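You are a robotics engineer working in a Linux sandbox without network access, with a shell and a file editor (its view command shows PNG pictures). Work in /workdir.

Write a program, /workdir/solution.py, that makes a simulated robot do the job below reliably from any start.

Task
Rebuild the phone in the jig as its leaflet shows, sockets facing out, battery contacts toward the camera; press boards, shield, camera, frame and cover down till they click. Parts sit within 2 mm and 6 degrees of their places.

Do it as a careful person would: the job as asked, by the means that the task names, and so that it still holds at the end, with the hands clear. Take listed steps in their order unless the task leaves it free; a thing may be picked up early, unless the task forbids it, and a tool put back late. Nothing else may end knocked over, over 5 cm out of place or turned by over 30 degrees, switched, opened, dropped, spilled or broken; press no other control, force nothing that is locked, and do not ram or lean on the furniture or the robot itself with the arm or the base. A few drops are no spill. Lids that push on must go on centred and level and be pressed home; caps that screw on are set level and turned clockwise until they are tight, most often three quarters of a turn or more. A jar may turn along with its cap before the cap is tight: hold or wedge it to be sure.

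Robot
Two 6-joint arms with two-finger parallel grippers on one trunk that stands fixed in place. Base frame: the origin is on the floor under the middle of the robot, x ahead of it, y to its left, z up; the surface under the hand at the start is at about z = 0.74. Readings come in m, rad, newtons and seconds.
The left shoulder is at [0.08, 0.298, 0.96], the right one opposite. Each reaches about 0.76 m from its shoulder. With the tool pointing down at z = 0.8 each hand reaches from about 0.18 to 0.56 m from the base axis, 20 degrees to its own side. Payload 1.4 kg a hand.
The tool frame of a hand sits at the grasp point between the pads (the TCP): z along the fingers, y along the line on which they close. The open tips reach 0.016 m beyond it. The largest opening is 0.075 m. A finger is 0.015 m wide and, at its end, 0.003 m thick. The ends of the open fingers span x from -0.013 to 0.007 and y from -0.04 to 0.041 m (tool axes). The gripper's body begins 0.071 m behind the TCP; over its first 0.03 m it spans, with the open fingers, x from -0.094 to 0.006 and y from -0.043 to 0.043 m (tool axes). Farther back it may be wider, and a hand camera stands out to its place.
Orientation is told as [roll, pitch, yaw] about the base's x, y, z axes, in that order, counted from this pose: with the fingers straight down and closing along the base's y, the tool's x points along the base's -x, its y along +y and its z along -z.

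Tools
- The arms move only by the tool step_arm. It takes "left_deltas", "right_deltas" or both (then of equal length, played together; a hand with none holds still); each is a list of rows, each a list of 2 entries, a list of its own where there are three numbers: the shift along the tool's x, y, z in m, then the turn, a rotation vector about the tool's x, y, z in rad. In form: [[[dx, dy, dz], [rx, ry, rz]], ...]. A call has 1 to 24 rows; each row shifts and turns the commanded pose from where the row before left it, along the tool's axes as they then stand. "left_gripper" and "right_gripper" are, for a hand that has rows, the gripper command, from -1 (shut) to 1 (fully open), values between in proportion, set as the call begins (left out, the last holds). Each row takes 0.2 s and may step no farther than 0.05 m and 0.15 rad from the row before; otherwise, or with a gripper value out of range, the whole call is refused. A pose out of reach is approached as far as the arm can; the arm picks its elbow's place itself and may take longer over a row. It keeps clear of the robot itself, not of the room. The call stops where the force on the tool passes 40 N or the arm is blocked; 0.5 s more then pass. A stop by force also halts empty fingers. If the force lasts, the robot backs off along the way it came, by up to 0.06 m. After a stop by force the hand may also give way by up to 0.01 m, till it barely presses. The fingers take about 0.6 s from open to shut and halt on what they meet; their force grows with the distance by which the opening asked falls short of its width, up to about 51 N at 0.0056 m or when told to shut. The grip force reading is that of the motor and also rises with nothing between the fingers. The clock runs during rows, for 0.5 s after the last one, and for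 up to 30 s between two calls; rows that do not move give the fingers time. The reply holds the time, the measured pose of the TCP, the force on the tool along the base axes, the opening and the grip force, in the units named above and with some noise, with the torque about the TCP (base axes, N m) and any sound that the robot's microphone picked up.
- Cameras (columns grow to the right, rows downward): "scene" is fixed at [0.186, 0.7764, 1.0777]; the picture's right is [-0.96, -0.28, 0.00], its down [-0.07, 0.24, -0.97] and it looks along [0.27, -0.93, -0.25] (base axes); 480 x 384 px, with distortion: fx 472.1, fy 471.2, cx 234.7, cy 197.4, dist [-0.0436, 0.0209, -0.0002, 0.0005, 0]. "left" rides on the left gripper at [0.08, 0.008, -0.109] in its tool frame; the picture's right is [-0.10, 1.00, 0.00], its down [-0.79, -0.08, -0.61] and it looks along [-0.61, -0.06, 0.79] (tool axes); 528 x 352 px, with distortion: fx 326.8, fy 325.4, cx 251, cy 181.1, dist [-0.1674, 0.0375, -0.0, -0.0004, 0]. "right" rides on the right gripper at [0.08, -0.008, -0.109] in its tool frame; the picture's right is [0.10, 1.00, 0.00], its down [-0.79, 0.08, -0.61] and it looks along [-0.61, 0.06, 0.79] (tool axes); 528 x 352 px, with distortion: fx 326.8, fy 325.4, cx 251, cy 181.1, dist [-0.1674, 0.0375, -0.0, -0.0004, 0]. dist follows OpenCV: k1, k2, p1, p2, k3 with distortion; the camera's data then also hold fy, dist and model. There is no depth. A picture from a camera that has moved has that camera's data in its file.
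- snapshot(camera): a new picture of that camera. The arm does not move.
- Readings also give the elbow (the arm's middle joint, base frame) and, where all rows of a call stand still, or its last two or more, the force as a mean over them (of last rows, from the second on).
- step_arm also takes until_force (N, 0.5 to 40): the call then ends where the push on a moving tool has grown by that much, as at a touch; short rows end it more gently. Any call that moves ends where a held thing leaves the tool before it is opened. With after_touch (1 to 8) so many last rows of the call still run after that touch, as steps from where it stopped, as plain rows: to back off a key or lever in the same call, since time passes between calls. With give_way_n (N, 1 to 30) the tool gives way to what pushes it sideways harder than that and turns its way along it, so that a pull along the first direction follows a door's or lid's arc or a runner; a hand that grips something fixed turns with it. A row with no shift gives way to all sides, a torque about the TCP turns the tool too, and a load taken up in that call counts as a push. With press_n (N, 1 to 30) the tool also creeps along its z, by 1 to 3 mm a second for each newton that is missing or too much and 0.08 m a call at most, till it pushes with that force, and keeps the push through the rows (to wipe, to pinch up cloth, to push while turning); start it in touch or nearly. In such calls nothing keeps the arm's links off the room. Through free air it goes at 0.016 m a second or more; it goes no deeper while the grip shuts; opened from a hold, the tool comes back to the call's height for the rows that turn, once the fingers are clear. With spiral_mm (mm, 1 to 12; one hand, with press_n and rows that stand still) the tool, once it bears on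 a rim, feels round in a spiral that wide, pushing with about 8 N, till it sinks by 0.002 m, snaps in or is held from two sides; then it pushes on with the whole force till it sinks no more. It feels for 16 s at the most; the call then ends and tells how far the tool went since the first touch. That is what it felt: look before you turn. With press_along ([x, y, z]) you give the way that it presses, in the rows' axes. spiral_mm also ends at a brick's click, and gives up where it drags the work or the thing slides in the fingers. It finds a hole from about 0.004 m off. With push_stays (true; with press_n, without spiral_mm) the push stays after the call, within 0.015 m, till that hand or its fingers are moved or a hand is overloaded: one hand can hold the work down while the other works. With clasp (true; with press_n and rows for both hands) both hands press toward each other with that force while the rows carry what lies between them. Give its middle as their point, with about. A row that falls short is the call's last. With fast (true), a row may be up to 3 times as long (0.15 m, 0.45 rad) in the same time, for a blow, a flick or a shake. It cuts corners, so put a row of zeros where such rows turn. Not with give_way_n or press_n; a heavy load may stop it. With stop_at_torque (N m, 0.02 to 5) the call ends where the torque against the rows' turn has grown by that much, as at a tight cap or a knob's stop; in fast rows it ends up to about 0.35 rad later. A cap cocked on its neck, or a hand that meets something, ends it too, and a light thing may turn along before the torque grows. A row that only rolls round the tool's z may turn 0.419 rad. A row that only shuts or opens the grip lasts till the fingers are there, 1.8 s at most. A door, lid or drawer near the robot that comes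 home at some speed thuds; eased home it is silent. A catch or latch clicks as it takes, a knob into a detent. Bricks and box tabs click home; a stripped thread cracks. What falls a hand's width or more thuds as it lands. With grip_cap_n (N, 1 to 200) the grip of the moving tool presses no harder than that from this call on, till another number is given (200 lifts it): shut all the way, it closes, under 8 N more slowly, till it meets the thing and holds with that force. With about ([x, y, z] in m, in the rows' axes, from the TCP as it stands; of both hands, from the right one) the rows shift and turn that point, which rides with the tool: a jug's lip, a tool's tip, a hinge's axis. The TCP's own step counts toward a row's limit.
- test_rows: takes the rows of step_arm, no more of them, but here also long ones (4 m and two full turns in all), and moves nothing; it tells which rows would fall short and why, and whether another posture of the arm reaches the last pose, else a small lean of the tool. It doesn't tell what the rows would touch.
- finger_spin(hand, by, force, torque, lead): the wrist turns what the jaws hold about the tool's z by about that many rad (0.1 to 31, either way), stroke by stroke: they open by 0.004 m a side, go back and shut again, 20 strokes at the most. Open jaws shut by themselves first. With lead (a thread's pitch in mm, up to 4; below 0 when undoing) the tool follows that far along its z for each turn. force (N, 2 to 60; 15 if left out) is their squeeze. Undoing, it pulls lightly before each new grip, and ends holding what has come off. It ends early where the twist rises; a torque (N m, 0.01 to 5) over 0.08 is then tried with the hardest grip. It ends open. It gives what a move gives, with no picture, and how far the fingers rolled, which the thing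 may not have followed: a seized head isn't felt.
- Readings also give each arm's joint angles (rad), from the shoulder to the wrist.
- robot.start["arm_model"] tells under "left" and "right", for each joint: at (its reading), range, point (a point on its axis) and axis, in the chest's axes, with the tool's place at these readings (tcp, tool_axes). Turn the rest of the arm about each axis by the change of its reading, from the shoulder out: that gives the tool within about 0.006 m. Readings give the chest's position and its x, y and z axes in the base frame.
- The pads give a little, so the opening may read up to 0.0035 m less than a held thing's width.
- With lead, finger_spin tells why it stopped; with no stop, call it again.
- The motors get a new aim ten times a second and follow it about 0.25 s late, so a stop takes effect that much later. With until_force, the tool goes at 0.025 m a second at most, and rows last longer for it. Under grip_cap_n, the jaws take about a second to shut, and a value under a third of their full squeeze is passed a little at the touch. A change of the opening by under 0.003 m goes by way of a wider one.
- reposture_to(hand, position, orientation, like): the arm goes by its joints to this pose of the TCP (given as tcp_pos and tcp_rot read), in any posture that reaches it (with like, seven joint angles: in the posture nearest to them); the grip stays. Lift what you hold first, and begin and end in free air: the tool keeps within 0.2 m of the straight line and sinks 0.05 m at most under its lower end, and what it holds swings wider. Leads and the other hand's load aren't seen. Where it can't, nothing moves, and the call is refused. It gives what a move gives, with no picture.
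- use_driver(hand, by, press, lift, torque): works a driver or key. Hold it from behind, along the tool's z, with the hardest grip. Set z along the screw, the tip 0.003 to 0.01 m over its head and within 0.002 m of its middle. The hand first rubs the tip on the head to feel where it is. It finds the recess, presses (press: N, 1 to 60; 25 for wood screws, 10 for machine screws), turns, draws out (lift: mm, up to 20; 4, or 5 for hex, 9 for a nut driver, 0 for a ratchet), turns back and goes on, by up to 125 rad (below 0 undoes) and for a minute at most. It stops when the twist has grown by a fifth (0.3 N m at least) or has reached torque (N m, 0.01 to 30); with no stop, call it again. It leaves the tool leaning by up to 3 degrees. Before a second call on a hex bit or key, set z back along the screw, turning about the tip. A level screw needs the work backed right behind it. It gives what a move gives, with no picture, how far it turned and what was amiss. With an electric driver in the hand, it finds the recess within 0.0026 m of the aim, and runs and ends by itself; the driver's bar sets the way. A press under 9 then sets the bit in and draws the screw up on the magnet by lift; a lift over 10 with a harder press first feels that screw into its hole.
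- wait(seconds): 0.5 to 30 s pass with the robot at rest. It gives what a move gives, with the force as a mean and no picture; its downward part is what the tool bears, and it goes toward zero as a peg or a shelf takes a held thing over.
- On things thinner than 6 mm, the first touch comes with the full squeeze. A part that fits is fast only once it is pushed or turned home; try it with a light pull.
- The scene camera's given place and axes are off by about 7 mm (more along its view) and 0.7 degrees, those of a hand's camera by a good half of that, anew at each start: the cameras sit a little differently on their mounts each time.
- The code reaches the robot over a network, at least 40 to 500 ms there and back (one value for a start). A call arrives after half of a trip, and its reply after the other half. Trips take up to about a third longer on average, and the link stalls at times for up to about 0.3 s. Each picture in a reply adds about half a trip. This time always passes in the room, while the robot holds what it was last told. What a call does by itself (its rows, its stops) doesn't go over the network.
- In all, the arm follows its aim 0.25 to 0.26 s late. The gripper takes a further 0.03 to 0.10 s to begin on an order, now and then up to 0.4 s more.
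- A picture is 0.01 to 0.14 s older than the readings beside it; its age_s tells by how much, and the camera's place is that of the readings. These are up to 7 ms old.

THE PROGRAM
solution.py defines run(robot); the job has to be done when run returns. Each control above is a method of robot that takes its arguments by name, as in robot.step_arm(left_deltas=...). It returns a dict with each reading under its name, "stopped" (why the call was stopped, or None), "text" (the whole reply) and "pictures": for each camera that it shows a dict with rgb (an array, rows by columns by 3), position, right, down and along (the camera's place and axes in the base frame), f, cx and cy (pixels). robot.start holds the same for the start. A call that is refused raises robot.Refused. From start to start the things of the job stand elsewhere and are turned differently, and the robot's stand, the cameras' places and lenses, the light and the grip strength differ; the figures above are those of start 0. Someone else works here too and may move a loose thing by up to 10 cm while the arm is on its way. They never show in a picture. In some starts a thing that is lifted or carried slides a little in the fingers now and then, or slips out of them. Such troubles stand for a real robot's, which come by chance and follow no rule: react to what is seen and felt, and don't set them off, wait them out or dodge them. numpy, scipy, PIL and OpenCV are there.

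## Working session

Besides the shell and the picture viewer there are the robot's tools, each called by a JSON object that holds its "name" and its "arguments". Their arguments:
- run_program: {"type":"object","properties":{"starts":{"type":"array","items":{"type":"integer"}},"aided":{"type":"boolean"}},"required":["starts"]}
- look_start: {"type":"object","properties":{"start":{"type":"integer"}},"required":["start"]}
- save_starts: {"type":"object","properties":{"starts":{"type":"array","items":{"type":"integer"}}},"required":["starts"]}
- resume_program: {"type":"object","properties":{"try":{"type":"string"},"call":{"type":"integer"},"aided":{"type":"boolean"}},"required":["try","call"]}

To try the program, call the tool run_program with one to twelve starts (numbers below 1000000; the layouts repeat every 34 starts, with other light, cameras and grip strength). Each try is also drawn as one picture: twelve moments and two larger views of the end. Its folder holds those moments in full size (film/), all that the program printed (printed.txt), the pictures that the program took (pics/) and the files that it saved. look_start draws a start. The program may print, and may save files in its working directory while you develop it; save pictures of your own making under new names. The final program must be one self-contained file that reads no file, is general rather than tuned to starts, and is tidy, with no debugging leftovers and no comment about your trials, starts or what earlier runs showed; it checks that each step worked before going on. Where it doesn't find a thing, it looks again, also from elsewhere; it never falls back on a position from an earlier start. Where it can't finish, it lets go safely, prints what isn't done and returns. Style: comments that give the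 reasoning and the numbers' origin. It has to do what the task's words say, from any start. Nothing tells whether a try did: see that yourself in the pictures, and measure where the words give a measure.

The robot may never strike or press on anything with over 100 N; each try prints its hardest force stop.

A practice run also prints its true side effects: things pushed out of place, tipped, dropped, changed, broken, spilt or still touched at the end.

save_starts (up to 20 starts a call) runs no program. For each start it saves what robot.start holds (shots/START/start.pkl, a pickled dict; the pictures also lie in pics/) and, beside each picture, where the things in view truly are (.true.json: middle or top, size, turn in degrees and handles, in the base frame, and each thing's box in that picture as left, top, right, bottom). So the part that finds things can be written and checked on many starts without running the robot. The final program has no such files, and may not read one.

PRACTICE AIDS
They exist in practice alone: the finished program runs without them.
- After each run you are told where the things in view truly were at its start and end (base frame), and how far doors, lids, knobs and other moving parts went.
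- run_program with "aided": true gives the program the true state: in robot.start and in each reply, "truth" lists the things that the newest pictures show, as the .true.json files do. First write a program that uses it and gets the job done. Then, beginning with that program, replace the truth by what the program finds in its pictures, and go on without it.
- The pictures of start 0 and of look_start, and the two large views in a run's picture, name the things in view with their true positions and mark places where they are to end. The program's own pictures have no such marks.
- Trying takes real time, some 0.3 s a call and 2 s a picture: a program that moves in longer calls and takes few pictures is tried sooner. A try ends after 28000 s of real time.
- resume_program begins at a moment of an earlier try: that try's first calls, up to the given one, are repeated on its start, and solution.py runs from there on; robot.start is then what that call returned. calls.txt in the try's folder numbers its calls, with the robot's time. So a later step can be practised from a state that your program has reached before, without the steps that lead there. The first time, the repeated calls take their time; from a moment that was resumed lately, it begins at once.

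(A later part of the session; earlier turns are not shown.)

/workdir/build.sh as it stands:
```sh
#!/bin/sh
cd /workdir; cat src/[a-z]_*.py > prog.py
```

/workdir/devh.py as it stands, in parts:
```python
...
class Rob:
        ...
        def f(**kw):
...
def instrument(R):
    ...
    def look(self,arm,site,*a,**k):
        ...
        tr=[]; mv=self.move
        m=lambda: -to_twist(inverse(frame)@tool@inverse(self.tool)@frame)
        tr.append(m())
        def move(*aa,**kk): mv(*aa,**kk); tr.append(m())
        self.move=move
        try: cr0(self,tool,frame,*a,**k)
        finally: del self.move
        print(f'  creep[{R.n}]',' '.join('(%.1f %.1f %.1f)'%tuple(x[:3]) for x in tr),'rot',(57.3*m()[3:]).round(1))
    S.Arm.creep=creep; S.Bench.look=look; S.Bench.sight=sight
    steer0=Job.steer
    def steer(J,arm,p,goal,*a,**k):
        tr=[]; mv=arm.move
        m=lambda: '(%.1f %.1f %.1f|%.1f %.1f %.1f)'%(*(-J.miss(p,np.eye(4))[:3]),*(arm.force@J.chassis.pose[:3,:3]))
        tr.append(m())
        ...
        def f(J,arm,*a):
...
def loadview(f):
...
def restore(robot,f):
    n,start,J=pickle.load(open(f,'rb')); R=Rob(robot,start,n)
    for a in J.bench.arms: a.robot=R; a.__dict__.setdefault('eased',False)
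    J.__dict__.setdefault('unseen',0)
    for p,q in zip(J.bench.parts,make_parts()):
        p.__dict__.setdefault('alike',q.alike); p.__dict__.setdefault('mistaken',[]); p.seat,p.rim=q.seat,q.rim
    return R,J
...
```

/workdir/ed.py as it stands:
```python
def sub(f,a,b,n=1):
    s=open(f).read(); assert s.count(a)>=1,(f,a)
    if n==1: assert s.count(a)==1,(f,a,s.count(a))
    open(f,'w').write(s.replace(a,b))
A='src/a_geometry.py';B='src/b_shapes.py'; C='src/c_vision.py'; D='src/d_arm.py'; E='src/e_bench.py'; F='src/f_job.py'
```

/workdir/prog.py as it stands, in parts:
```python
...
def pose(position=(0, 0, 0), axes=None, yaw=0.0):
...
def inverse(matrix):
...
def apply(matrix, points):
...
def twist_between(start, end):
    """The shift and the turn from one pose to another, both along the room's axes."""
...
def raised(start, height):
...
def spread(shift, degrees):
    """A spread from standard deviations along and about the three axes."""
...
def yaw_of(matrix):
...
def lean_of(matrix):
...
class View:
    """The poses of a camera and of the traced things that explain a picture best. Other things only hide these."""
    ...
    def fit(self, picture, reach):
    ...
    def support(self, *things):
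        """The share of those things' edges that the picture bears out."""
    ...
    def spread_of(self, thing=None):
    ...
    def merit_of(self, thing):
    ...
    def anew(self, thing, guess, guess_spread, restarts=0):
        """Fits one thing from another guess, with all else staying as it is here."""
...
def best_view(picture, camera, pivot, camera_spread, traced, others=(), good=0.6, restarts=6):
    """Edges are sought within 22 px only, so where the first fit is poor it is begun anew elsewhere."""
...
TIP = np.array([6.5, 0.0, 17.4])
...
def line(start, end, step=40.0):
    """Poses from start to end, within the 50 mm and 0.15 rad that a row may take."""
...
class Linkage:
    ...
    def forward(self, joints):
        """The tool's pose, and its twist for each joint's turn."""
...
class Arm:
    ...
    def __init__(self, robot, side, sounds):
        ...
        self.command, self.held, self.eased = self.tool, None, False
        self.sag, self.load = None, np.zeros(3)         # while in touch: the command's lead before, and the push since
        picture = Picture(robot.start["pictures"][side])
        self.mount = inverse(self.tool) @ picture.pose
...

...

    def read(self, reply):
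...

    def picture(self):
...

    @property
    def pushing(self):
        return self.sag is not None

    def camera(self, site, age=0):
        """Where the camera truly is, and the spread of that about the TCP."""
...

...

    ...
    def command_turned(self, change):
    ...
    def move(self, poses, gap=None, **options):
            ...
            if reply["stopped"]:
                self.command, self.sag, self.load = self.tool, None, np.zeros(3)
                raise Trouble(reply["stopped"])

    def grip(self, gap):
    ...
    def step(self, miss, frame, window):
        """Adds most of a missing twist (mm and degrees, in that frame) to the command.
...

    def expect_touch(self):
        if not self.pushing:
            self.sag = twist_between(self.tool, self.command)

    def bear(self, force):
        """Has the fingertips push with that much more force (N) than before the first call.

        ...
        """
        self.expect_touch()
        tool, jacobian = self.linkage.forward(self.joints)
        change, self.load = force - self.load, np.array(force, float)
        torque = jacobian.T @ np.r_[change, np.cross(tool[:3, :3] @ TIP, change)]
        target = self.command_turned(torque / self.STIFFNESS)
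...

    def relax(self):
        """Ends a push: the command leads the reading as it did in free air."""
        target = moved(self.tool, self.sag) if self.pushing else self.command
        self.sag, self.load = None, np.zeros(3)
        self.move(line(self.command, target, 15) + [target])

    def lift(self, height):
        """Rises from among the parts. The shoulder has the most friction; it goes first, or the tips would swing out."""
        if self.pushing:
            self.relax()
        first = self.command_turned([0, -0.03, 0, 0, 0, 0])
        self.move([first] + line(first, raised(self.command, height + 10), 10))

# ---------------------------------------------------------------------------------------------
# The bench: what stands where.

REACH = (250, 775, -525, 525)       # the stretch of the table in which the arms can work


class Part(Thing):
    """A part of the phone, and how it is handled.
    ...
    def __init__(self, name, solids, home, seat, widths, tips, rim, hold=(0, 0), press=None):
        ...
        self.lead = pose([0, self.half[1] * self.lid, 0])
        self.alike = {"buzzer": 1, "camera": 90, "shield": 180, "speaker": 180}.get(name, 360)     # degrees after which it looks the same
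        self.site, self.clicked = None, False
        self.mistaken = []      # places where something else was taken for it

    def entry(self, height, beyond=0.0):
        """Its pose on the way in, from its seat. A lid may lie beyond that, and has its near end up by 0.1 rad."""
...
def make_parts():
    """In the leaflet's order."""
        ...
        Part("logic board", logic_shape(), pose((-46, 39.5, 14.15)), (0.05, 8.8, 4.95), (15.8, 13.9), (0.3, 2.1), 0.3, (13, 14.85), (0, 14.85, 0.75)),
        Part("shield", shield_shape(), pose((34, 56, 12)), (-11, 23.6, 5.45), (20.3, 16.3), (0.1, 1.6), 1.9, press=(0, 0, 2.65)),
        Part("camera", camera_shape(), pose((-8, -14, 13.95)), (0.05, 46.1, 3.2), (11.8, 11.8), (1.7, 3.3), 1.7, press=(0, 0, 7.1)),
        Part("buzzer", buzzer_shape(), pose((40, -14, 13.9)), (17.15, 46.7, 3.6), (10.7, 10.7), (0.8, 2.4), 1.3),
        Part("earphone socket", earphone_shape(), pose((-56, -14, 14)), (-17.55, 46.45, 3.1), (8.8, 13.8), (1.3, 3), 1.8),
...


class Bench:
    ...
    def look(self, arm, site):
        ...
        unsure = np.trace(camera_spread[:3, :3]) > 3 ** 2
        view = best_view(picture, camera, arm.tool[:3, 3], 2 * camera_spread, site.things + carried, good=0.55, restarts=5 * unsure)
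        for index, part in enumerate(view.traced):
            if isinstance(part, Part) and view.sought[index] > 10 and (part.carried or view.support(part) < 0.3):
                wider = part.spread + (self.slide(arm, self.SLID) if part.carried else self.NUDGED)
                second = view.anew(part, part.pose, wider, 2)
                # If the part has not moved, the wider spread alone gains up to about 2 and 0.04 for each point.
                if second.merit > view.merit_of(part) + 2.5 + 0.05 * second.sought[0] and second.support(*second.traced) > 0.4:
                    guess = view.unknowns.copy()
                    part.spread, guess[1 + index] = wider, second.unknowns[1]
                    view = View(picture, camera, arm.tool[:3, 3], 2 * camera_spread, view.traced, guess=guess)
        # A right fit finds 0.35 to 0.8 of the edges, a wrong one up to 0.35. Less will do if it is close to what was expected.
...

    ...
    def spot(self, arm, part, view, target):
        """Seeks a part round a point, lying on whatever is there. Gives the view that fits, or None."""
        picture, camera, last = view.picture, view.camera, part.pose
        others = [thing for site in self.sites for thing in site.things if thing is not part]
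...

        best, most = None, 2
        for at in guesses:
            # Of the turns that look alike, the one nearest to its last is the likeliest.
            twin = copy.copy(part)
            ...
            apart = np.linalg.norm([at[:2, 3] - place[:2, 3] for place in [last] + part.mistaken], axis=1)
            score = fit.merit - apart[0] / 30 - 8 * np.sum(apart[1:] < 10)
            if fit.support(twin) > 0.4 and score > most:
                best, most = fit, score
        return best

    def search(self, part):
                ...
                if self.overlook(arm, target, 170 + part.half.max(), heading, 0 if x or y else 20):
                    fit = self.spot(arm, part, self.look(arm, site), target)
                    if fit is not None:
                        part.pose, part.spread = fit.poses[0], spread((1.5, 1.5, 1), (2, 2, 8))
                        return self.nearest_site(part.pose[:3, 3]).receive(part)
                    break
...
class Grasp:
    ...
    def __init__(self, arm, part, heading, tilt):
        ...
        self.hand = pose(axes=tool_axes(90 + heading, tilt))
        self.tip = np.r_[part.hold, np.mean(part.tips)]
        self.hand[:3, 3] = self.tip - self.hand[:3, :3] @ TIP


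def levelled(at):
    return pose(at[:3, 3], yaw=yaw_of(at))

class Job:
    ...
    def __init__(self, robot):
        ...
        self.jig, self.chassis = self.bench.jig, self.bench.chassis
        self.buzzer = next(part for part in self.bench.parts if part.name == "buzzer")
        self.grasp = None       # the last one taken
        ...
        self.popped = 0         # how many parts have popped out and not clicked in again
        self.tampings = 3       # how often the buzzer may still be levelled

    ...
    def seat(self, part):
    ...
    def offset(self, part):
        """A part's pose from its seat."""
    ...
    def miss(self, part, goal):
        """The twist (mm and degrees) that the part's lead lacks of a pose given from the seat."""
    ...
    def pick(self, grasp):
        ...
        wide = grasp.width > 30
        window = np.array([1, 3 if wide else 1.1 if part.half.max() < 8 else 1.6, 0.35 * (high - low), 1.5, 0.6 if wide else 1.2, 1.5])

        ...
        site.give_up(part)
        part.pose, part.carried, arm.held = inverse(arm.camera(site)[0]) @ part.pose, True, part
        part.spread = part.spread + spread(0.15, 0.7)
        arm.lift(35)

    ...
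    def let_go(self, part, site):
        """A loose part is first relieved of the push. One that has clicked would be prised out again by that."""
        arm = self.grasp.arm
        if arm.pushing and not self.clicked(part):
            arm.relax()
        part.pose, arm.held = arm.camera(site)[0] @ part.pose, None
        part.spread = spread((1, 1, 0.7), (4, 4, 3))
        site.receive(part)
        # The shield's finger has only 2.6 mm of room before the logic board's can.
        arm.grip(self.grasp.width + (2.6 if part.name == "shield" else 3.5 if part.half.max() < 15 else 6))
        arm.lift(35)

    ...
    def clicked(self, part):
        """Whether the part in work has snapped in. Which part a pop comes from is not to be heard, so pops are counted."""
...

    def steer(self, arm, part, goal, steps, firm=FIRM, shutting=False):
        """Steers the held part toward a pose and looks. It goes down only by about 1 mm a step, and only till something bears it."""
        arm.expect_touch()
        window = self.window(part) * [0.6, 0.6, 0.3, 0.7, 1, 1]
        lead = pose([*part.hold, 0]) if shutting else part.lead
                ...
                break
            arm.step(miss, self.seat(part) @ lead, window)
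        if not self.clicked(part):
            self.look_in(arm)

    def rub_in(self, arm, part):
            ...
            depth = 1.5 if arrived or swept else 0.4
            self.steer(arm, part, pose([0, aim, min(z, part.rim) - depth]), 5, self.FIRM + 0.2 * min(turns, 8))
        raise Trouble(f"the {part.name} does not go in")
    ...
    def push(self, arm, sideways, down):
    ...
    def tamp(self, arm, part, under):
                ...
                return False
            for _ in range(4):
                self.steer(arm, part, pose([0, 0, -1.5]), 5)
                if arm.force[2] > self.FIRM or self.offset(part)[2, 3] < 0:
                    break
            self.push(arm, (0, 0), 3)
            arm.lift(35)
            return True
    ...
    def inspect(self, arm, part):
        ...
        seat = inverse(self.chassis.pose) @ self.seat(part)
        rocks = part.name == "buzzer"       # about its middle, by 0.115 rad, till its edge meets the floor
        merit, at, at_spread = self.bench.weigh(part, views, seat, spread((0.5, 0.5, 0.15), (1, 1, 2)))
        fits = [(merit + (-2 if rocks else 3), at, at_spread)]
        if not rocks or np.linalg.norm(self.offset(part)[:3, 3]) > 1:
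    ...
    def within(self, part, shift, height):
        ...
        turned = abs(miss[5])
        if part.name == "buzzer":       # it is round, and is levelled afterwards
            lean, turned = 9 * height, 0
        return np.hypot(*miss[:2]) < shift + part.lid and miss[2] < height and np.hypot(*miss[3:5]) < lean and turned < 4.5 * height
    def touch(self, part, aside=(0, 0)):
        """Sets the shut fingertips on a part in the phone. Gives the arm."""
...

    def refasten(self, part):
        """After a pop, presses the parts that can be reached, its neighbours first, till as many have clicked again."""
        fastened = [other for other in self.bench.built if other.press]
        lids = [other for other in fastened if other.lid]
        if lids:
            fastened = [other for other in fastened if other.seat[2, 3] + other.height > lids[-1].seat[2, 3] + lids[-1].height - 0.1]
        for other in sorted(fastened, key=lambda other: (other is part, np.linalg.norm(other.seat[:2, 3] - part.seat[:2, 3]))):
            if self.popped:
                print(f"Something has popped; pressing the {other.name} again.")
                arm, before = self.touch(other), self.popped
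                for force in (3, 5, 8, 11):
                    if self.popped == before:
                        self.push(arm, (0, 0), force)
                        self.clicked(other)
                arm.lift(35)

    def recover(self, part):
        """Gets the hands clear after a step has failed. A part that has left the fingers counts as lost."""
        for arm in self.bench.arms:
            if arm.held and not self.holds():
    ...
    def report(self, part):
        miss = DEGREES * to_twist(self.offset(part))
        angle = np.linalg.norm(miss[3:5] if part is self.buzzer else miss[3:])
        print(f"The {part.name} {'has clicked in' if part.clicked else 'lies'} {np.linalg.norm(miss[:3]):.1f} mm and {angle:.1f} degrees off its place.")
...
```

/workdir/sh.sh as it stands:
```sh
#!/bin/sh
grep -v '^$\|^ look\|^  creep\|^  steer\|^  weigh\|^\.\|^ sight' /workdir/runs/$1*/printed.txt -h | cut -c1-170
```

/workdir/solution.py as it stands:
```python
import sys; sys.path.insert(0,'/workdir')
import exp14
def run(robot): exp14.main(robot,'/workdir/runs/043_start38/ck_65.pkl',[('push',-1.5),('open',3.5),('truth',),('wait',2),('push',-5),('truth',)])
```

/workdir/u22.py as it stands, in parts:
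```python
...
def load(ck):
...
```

View /workdir/v/m.png

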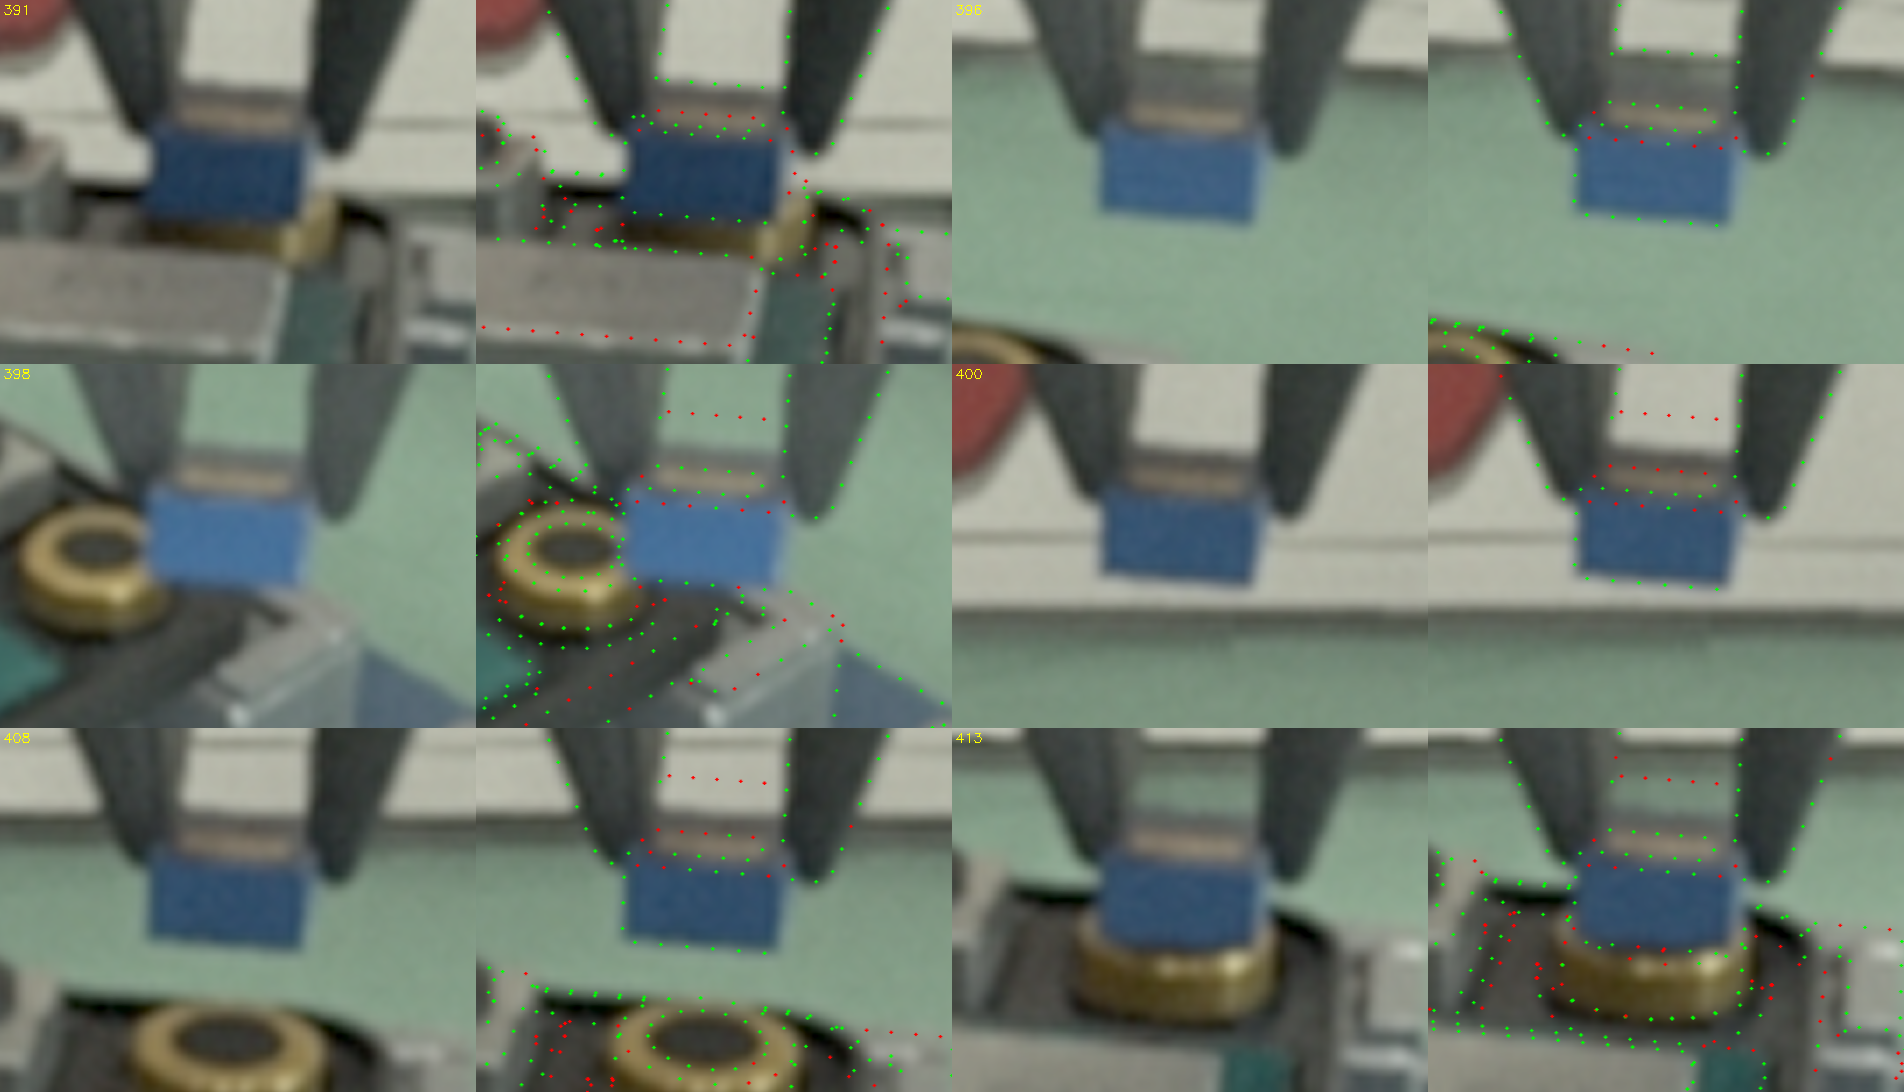

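```bash
cd /workdir; cp -r src old/src_043; python3 - <<'EOF'
from ed import *
# arm
sub(D,"""        self.sag, self.load = None, np.zeros(3)         # while in touch: the command's lead before, and the push since
""","""        self.pushing, self.load = False, np.zeros(3)        # whether the tips may be in touch, and the push asked of them
""")
sub(D,"""    @property
    def pushing(self):
        return self.sag is not None

""","")
sub(D,"self.command, self.sag, self.load = self.tool, None, np.zeros(3)","self.command, self.pushing, self.load = self.tool, False, np.zeros(3)")
sub(D,"""    def expect_touch(self):
        if not self.pushing:
            self.sag = twist_between(self.tool, self.command)

""","")
sub(D,"""        self.expect_touch()
        tool, jacobian = self.linkage.forward(self.joints)
        change, self.load = force - self.load, np.array(force, float)
""","""        tool, jacobian = self.linkage.forward(self.joints)
        change, self.load, self.pushing = force - self.load, np.array(force, float), True
""")
s=open(D).read(); i=s.index("    def relax(self):")
open(D,'w').write(s[:i]+'''    def relax(self):
        """Takes back the push that is read. The joints' friction, 1 N or more, keeps the hand from rising by that."""
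        for _ in range(3):
            if self.pushing and self.force[2] > 0.9:
                self.bear(np.array([0, 0, self.load[2] + self.force[2]]))
        self.pushing, self.load = False, np.zeros(3)

    def lift(self):
        """Rises from among the parts.

        The shoulder sticks for some 0.03 rad, in which the other joints would swing the tips by 15 mm.
        So it alone turns, till the tips are above the parts.
        """
        self.relax()
        clear = self.tool[2, 3] + 7
        for change in (0.03, 0.015, 0.015, 0.015):
            if self.tool[2, 3] < clear:
                self.move([self.command_turned([0, -change, 0, 0, 0, 0])])
        self.move(line(self.command, raised(self.command, 20), 10))
''')
sub(F,"arm.lift(35)","arm.lift()",0)
sub(F,"        arm.expect_touch()\n","        arm.pushing = True\n")
sub(F,'''        """A loose part is first relieved of the push. One that has clicked would be prised out again by that."""
        arm = self.grasp.arm
        if arm.pushing and not self.clicked(part):
            arm.relax()
        part.pose, arm.held = arm.camera(site)[0] @ part.pose, None
''','''        """Ends the push first, as fingertips that bear on a board drag it out of its catches when they open."""
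        arm = self.grasp.arm
        part.pose, arm.held = arm.camera(site)[0] @ part.pose, None
''')
sub(F,'''        # The shield's finger has only 2.6 mm of room before the logic board's can.
        arm.grip(self.grasp.width + (2.6 if part.name == "shield" else 3.5 if part.half.max() < 15 else 6))
''','''        arm.relax()
        # By less than 3 mm the jaws would go by way of a wider opening, for which there is no room between the parts.
        arm.grip(self.grasp.width + (3.5 if self.grasp.width < 30 else 6))
''')
# buzzer grasp
sub(F,'''        self.tip = np.r_[part.hold, np.mean(part.tips)]
''','''        self.tip = np.r_[part.hold, np.mean(part.tips)]
        if part.round:
            # It touches the pads along one upright line, and is squeezed out once the top of that leaves them.
            # So the fingers' corner is put where that point lies equally far inside both of its edges.
            self.tip[1] = (part.height - self.tip[2]) * np.tan(np.radians(tilt - 45))
''')
sub(E,'''        self.alike = {"buzzer": 1,''','''        self.round = name == "buzzer"
        self.alike = {"buzzer": 1,''')
sub(E,"(10.7, 10.7), (0.8, 2.4), 1.3)","(10.7, 10.7), (0.3, 1.9), 1.3)")
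sub(E,"(20.3, 16.3), (0.1, 1.6), 1.9","(20.3, 16.3), (0.9, 2.1), 1.9")
sub(F,"window = np.array([1, 3 if wide else 1.1 if part.half.max() < 8 else 1.6,","window = np.array([1, 3 if wide else 0.85 if part.round else 1.1 if part.half.max() < 8 else 1.6,")
sub(F,'''        if part.name == "buzzer":       # it is round, and is levelled afterwards
''','''        if part.round:      # the buzzer is levelled afterwards
''')
sub(F,'''        rocks = part.name == "buzzer"       # about its middle, by 0.115 rad, till its edge meets the floor
''','''        rocks = part.round      # the buzzer does, about its middle, by 0.115 rad, till its edge meets the floor
''')
sub(F,"fits = [(merit + (-2 if rocks else 3), at, at_spread)]","fits = [(merit + 3, at, at_spread)]       # the best of eight wrong guesses gains up to 3 by chance")
sub(F,"miss[3:5] if part is self.buzzer else miss[3:]","miss[3:5] if part.round else miss[3:]")
sub(F,'''next(part for part in self.bench.parts if part.name == "buzzer")''','''next(part for part in self.bench.parts if part.round)''')
sub(F,'''            for _ in range(4):
                self.steer(arm, part, pose([0, 0, -1.5]), 5)
                if arm.force[2] > self.FIRM or self.offset(part)[2, 3] < 0:
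                    break
            self.push(arm, (0, 0), 3)
''','''            # Once in touch it is not steered any more, as rubbing would tip the other part.
            self.steer(arm, part, np.eye(4), 8, low=0.8)
            for force in (1.5, 3, 4.5, 6):
                if arm.force[2] < self.FIRM + 1:
                    self.push(arm, (0, 0), force)
''')
sub(F,'''    def steer(self, arm, part, goal, steps, firm=FIRM, shutting=False):
        """Steers the held part toward a pose and looks. It goes down only by about 1 mm a step, and only till something bears it."""
''','''    def steer(self, arm, part, goal, steps, firm=FIRM, low=-np.inf, shutting=False):
        """Steers the held part toward a pose, or till it is that low, and looks.

        It goes down only by about 1 mm a step, and only till something bears it.
        """
''')
sub(F,'''            arm.step(miss, self.seat(part) @ lead, window)
''','''            arm.step(miss, self.seat(part) @ lead, window)
            if self.offset(part)[2, 3] < low and arm.force[2] < firm:
                break
''')
sub(F,"5, self.FIRM + 0.2 * min(turns, 8))","5, self.FIRM + 0.2 * min(turns, 8), sunk - 0.2)")
sub(F,"self.tampings = 3 ","self.tampings = 2 ")
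# refasten
s=open(F).read(); i=s.index("    def refasten(self, part):"); j=s.index("    def recover(self, part):")
open(F,'w').write(s[:i]+'''    def refasten(self, part):
        """After a pop, presses the parts that can be reached till as many have clicked again: the neighbours first, then all in order."""
        fastened = [other for other in self.bench.built if other.press]
        lids = [other for other in fastened if other.lid]
        if lids:
            fastened = [other for other in fastened if other.seat[2, 3] + other.height > lids[-1].seat[2, 3] + lids[-1].height - 0.1]
        neighbours = [other for other in fastened if np.linalg.norm(other.seat[:2, 3] - part.seat[:2, 3]) < 30]
        for other in neighbours + fastened:
            if self.popped:
                print(f"Something has popped; pressing the {other.name} again.")
                arm = self.touch(other)
                for force in (3, 5, 8, 11):
                    self.clicked(other)
                    if self.popped:
                        self.push(arm, (0, 0), force)
                arm.lift()
                self.clicked(other)

'''+s[j:])
# slide hypothesis
sub(E,'''        self.mistaken = []      # places where something else was taken for it
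''','''        self.mistaken = []      # places where something else was taken for it
        self.former = None      # its pose in the hand before it was last seen to slide
''')
sub(E,'''        view = best_view(picture, camera, arm.tool[:3, 3], 2 * camera_spread, site.things + carried, good=0.55, restarts=5 * unsure)
''','''        view = best_view(picture, camera, arm.tool[:3, 3], 2 * camera_spread, site.things + carried, good=0.55, restarts=5 * unsure)
        held = arm.held
        # An edge behind a held part can feign a slide, so its former pose is heard again in each picture.
        if held and held.former is not None and view.anew(held, held.former, held.spread).merit > view.merit_of(held):
            held.pose, held.former = held.former, None
            view = View(picture, camera, arm.tool[:3, 3], 2 * camera_spread, view.traced, guess=view.unknowns)
''')
sub(E,'''                    part.spread, guess[1 + index] = wider, second.unknowns[1]
''','''                    part.former, part.spread, guess[1 + index] = part.pose, wider, second.unknowns[1]
''')
sub(F,"part.pose, part.carried, arm.held = inverse(arm.camera(site)[0]) @ part.pose, True, part","part.pose, part.former, part.carried, arm.held = inverse(arm.camera(site)[0]) @ part.pose, None, True, part")
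sub('devh.py',"p.__dict__.setdefault('mistaken',[]); p.seat,p.rim=q.seat,q.rim","p.__dict__.setdefault('mistaken',[]); p.__dict__.setdefault('former',None); p.seat,p.rim,p.round,p.tips=q.seat,q.rim,q.round,q.tips")
sub('devh.py',"a.__dict__.setdefault('eased',False)","a.__dict__.setdefault('eased',False); a.__dict__.setdefault('pushing',False)")
sub('devh.py',"    S.Arm.creep=creep;","""    lift0=S.Arm.lift; relax0=S.Arm.relax
    def traced(f,tag):
        def g(self):
            tr=[]; had='move' in self.__dict__; mv=self.move; t0=apply(self.tool,TIP); F0=self.force[2]
            def move(*aa,**kk): mv(*aa,**kk); tr.append('(%.1f %.1f %.1f|%.1f)'%(*(apply(self.tool,TIP)-t0),self.force[2]))
            self.move=move
            try: f(self)
            finally:
                if had: self.move=mv
                else: del self.move
            if tr: print(f'  {tag}[{R.n}] F{F0}',' '.join(tr))
        return g
    S.Arm.lift=traced(lift0,'lift'); S.Arm.relax=traced(relax0,'relax')
    S.Arm.creep=creep;""")
EOF
sed -i 's/\^  steer\\|/^  steer\\|^  lift\\|^  relax\\|/' sh.sh; cat sh.sh; grep -n "sag\b" src/*.py; cat u22.py
```

```text
#!/bin/sh
grep -v '^$\|^ look\|^  creep\|^  steer\|^  lift\|^  relax\|^  weigh\|^\.\|^ sight' /workdir/runs/$1*/printed.txt -h | cut -c1-170
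src/d_arm.py:73:    2 to 6 degrees), the camera's mount, a sag that changes smoothly with posture, a drift from
src/d_arm.py:227:        """Moves the command by what the reading lacks of that pose, so that the sag stays allowed for."""
from devh import *
import sys
class X: pass
def load(ck):
    n,start,J=pickle.load(open(ck,'rb'))
    fresh={p.name:p for p in make_parts()}
    for p in J.bench.parts: p.alike=fresh[p.name].alike; p.mistaken=[]
    return J
for ck,k,names in [(344,346,'shield,earphone socket,logic board'),(344,348,'shield'),(50,52,'camera,shield,buzzer,port board'),(121,123,'camera'),(234,236,'speaker,buzzer'),(294,296,'speaker'),(385,387,'earphone socket'),(439,442,'battery'),(505,508,'frame')]:
  for name in names.split(','):
    J=load(f'runs/040_start36/ck_{ck}.pkl'); b=J.bench
    v=loadview(f'runs/040_start36/z/{k:03d}.pkl')
    arm=X(); arm.fingers=[t for t in v.traced if t.name=='fingers'][0]
    p=[p for p in b.parts if p.name==name][0]
    b.boards[0].layout=b.boards[1].layout={}
    t0=time.process_time(); f=b.spot(arm,p,v,p.pose[:3,3]+[20,-20,0])
    print(k,name,'%.1fs'%(time.process_time()-t0),'last',p.pose[:3,3].round(),round(yaw_of(p.pose)),f and (f.poses[0][:3,3].round(1),round(yaw_of(f.poses[0])),round(lean_of(f.poses[0])),'%.1f %.2f'%(f.merit,f.support(f.traced[0]))))
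```

```bash
cd /workdir; python3 - <<'EOF'
from ed import *
sub(E,'''        best, most = None, 2
        for at in guesses:
''','''        fits = []
        for at in guesses:
''')
sub(E,'''            score = fit.merit - apart[0] / 30 - 8 * np.sum(apart[1:] < 10)
            if fit.support(twin) > 0.4 and score > most:
                best, most = fit, score
        return best
''','''            doubt = apart[0] / 30 + 8 * np.sum(apart[1:] < 10)
            if fit.support(twin) > 0.4 and fit.merit > doubt + 2:
                twin.pose, twin.spread = fit.poses[0], fit.spread_of(twin)
                fits.append((fit.merit - doubt, doubt, twin))

        # Edges that the known things explain as well speak for nothing, so what counts is the whole picture's gain.
        def merit(things):
            return View(picture, camera, target, spread(0, 0), others + things, [arm.fingers]).merit

        bare = merit([])
        gains = [(merit([twin]) - bare - doubt, twin.pose) for _, doubt, twin in sorted(fits, key=lambda fit: -fit[0])[:8]]
        gain, at = max(gains, key=lambda pair: pair[0], default=(0, None))
        return at if gain > 2 else None
''')
sub(E,"Gives the view that fits, or None.\"\"\"\n        picture, camera, last","Gives its pose, or None.\"\"\"\n        picture, camera, last")
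sub(E,'''                    fit = self.spot(arm, part, self.look(arm, site), target)
                    if fit is not None:
                        part.pose, part.spread = fit.poses[0], spread((1.5, 1.5, 1), (2, 2, 8))
''','''                    at = self.spot(arm, part, self.look(arm, site), target)
                    if at is not None:
                        part.pose, part.spread = at, spread((1.5, 1.5, 1), (2, 2, 8))
''')
EOF
./build.sh; cat > u22.py <<'EOF'
from devh import *
import sys
class X: pass
def load(ck):
    n,start,J=pickle.load(open(ck,'rb'))
    fresh={p.name:p for p in make_parts()}
    for p in J.bench.parts: p.alike=fresh[p.name].alike; p.mistaken=[]
    return J
m0=max
T=[('040_start36',344,346,'shield,earphone socket,logic board'),('040_start36',344,348,'shield'),('040_start36',50,52,'camera,shield,buzzer,port board'),('040_start36',121,123,'camera'),('040_start36',234,236,'speaker,buzzer'),('040_start36',294,296,'speaker'),('040_start36',385,387,'earphone socket'),('040_start36',439,442,'battery'),('040_start36',505,508,'frame'),
 ('043_start55',211,225,'buzzer,speaker,earphone socket'),('043_start55',211,228,'buzzer,port board'),('043_start55',211,234,'buzzer')]
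for run,ck,k,names in T:
  for name in names.split(','):
    J=load(f'runs/{run}/ck_{ck}.pkl'); b=J.bench
    v=loadview(f'runs/{run}/z/{k:03d}.pkl')
    arm=X(); arm.fingers=[t for t in v.traced if t.name=='fingers'][0]
    p=[p for p in b.parts if p.name==name][0]
    if run.startswith('043'): p.carried=False; p.pose=J.seat(p)
    b.boards[0].layout=b.boards[1].layout={}
    G=[]
    def mx(a,*r,**k):
        if 'default' in k: G.extend(round(g[0],1) for g in a)
        return m0(a,*r,**k)
    S.max=mx
    t0=time.process_time(); f=b.spot(arm,p,v,p.pose[:3,3]+[20,-20,0])
    print(k,name,'%.1fs'%(time.process_time()-t0),'last',p.pose[:3,3].round(),round(yaw_of(p.pose)),f is not None and (f[:3,3].round(1),round(yaw_of(f)),round(lean_of(f))),np.array(G))
EOF
python3 u22.py; grep "TRUTH\|DROP\|FOUND" runs/040*/printed.txt | cut -c1-150 | head -40
```

```text
346 shield 6.9s last [501. 184. 792.] -126 False []
346 earphone socket 8.5s last [497. 290. 754.] -124 (array([496.9, 290.3, 753.4]), -124, 3) [20.9 20.9 20.9 20.7 20.7 20.8 20.9 20.9]
346 logic board 9.0s last [535. 251. 754.] -124 (array([535. , 251.4, 754.3]), -124, 1) [46.6 46.6 46.8 46.8 46.8 46.8]
348 shield 6.7s last [501. 184. 792.] -126 False []
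52 camera 8.9s last [470. 254. 799.] -126 (array([471.6, 250.1, 753.2]), -114, 2) [16.  16.  16.  16.  16.2 16.2 16.2 16.2]
52 shield 7.9s last [503. 177. 752.] -124 (array([502.6, 177.5, 754. ]), -122, 2) [13.8 13.8 -7.4]
52 buzzer 8.3s last [443. 211. 754.] -124 (array([442.7, 210.7, 753.2]), -124, 3) [6.6 6.6 6.6 6.6 6.6 6.6 6.6 6.6]
52 port board 7.2s last [451. 304. 754.] -124 (array([451. , 304.1, 753.4]), -124, 1) [30.7 30.7 30.7 30.7 30.7 30.7 30.7 30.7]
123 camera 7.7s last [524. 129. 807.] -96 (array([528.9, 148.2, 739.7]), -85, 1) [16.  16.  16.  16.  14.8 14.8 14.8 14.8]
236 speaker 5.8s last [413. 256. 796.] -125 (array([414.7, 251.3, 752.8]), -124, 1) [32.6 32.6 32.6 32.6 32.6 32.6 32.6 32.6]
236 buzzer 5.8s last [443. 211. 754.] -124 (array([443. , 210.6, 753.1]), -125, 1) [12.1 12.1 12.1 12.1 12.1 12.1 12.1 12.1]
296 speaker 6.9s last [470.  92. 804.] -94 (array([464.4, 128.7, 740.6]), -176, 0) [28.4 28.4 28.4 28.4  5.1  5.1  5.1  5.1]
387 earphone socket 5.6s last [560.  59. 818.] -94 (array([560. ,  57.7, 767.9]), -95, 4) [19.5 19.4 18.7 18.8]
442 battery 8.8s last [320. -80. 793.] -27 (array([337.1, -91.1, 753.1]), -23, 0) [92.7 92.7 92.7 92.8 92.8 92.7 92.7 92.7]
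508 frame 8.6s last [432. -86. 795.] -117 (array([453.6, -84.8, 751.3]), -114, 3) [148.8 149.  149.4 149.1 147.5 147.5  36.6]
225 buzzer 5.0s last [684.  34. 768.] -91 False []
225 speaker 6.4s last [589.  40. 767.] -91 False [-15.8 -12.5 -12.7 -12.7]
225 earphone socket 4.7s last [684.  69. 767.] -91 False []
228 buzzer 5.3s last [684.  34. 768.] -91 False []
228 port board 8.9s last [590.  64. 767.] -91 False [-22.  -22.  -22.  -24.6 -29.4 -22.9 -22.9]
234 buzzer 7.8s last [684.  34. 768.] -91 False [-13.2 -13.2 -13.2 -13.2 -12.4 -12.6 -12.6 -13.2]
   TRUTH[50] camera xy [-208.1 -103.1] yaw -30.0 tilt 0 [0.754, 0.762] chassis [0.523, 0.048, 0.767] -90.0
DROPPED[50] camera [ 470.2  254.1  799.2    0.4    0.1 -125.7]
FOUND[52] [471.6 250.  753.4   1.1   0.8  67.1]
   TRUTH[52] camera xy [-208.1 -103.1] yaw -30.0 tilt 0 [0.754, 0.762] chassis [0.523, 0.048, 0.767] -90.0
   TRUTH[121] camera xy [-105.   -37.1] yaw 190.0 tilt 0 [0.74, 0.748] chassis [0.523, 0.048, 0.767] -90.0
DROPPED[121] camera [524.5 129.3 807.5   0.1   0.2 -96.1]
FOUND[123] [528.9 148.2 739.8   0.3   0.9   8.9]
   TRUTH[123] camera xy [-105.   -37.1] yaw 190.0 tilt 0 [0.74, 0.748] chassis [0.523, 0.048, 0.767] -90.0
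   TRUTH[204] camera xy [-178.   -93.1] yaw 90.0 tilt 0 [0.746, 0.754] chassis [0.523, 0.048, 0.767] -90.0
DROPPED[205] camera [480.7 224.2 779.3   0.1   1.4 -94.4]
   TRUTH[234] speaker xy [-219.1  -67. ] yaw -30.0 tilt 0 [0.754, 0.759] chassis [0.523, 0.048, 0.767] -90.0
DROPPED[234] speaker [ 413.2  256.1  795.9   -0.3    1.1 -124.6]
FOUND[236] [414.5 251.3 753.2   0.2  -0.5  56. ]
   TRUTH[236] speaker xy [-219.1  -67. ] yaw -30.0 tilt 0 [0.754, 0.759] chassis [0.523, 0.048, 0.767] -90.0
   TRUTH[294] speaker xy [-94.  -6.] yaw -81.0 tilt 0 [0.74, 0.745] chassis [0.523, 0.048, 0.767] -90.0
DROPPED[294] speaker [470.   92.  804.4  -0.5   0.3 -94.2]
FOUND[296] [ 464.5  128.7  740.3    0.6    0.1 -175.8]
   TRUTH[296] speaker xy [-94.  -6.] yaw -81.0 tilt 0 [0.74, 0.745] chassis [0.523, 0.048, 0.767] -90.0
   TRUTH[310] speaker xy [-98. -14.] yaw 246.0 tilt 0 [0.74, 0.745] chassis [0.523, 0.048, 0.767] -90.0
DROPPED[311] speaker [ 456.7  132.5  768.    -1.1    2.6 -174.6]
   TRUTH[344] shield xy [-127.   -44.6] yaw -30.0 tilt 0 [0.752, 0.755] chassis [0.523, 0.048, 0.767] -90.0
DROPPED[344] shield [ 500.5  183.7  792.4   -0.9    0.5 -125.6]
FOUND[348] [668.3 221.  740.    0.7   0.5 -79.5]
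   TRUTH[348] shield xy [-127.   -44.6] yaw -30.0 tilt 0 [0.752, 0.755] chassis [0.523, 0.048, 0.767] -90.0
   TRUTH[352] shield xy [-127.   -44.6] yaw -30.0 tilt 0 [0.752, 0.755] chassis [0.523, 0.048, 0.767] -90.0
   TRUTH[356] shield xy [-127.   -44.6] yaw -30.0 tilt 0 [0.752, 0.755] chassis [0.523, 0.048, 0.767] -90.0
   TRUTH[360] shield xy [-127.   -44.6] yaw -30.0 tilt 0 [0.752, 0.755] chassis [0.523, 0.048, 0.767] -90.0
   TRUTH[364] shield xy [-127.   -44.6] yaw -30.0 tilt 0 [0.752, 0.755] chassis [0.523, 0.048, 0.767] -90.0
   TRUTH[385] earphone socket xy [ 0.6 -0.5] yaw -2.0 tilt 0 [0.767, 0.772] chassis [0.523, 0.048, 0.767] -90.0
DROPPED[385] earphone socket [559.6  58.7 817.7  -0.3  -0.6 -94.4]
FOUND[387] [560.4  57.5 767.4   1.6  -2.3 -97.7]
   TRUTH[387] earphone socket xy [ 0.6 -0.5] yaw -2.0 tilt 0 [0.767, 0.772] chassis [0.523, 0.048, 0.767] -90.0
   TRUTH[404] earphone socket xy [-1.5 -3.5] yaw -6.0 tilt 13 [0.768, 0.776] chassis [0.523, 0.048, 0.767] -90.0
DROPPED[404] earphone socket [552.9  60.9 792.3   1.5   2.1 -97.4]
   TRUTH[439] battery xy [ 140.4 -168.3] yaw 68.0 tilt 0 [0.754, 0.76] chassis [0.523, 0.048, 0.767] -90.0
DROPPED[439] battery [319.8 -80.4 793.3  -0.1   0.7 -27. ]
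FOUND[442] [337.1 -91.1 753.2   0.3  -0.1 -23.1]
   TRUTH[442] battery xy [ 140.4 -168.3] yaw 68.0 tilt 0 [0.754, 0.76] chassis [0.523, 0.048, 0.767] -90.0
   TRUTH[505] frame xy [127.9 -67.9] yaw -23.0 tilt 5 [0.75, 0.763] chassis [0.523, 0.048, 0.767] -90.0
DROPPED[505] frame [ 431.9  -85.6  794.8    0.3    0.2 -117.2]
```

```bash
cd /workdir; ls; wc -l src/*; cat mk.sh; cat build.sh; cat sh.sh
```

```text
V2.pkl
__pycache__
ba.py
ba2.py
bc.py
build.sh
bz.py
dev.py
devh.py
e1.py
ed.py
exp1.py
exp10.py
exp11.py
exp12.py
exp13.py
exp14.py
exp2.py
exp3.py
exp4.py
exp5.py
exp6.py
exp7.py
exp8.py
exp9.py
greyV2.pkl
jigV2.pkl
kin.py
layouts.pkl
m_all.py
m_finger.py
mk.sh
mk14.sh
models.py
mont.py
old
p1.py
p2.py
par.json
par2.json
par2a.json
pics
pm.py
prog.py
rect.py
runs
sh.sh
shots
solution.py
solution_fallback.py
src
start0
t24.py
t5.py
t_seek.py
t_seek2.py
tools.py
u1.py
u10.py
u11.py
u12.py
u13.py
u14.py
u15.py
u16.py
u17.py
u18.py
u19.py
u2.py
u20.py
u21.py
u22.py
u23.py
u24.py
u3.py
u4.py
u5.py
u6.py
u7.py
u8.py
u9.py
v
vis.py
whiteV3.pkl
zz.py
   83 src/a_geometry.py
  211 src/b_shapes.py
  324 src/c_vision.py
  280 src/d_arm.py
  326 src/e_bench.py
  570 src/f_job.py
 1794 total
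#!/bin/sh
cd /workdir; ./build.sh; python3 -c "import devh" && printf "import sys; sys.path.insert(0,'/workdir')\nimport devh\ndef run(robot): devh.main(robot,$1)\n" > solution.py; date
#!/bin/sh
cd /workdir; cat src/[a-z]_*.py > prog.py
#!/bin/sh
grep -v '^$\|^ look\|^  creep\|^  steer\|^  lift\|^  relax\|^  weigh\|^\.\|^ sight' /workdir/runs/$1*/printed.txt -h | cut -c1-170
```

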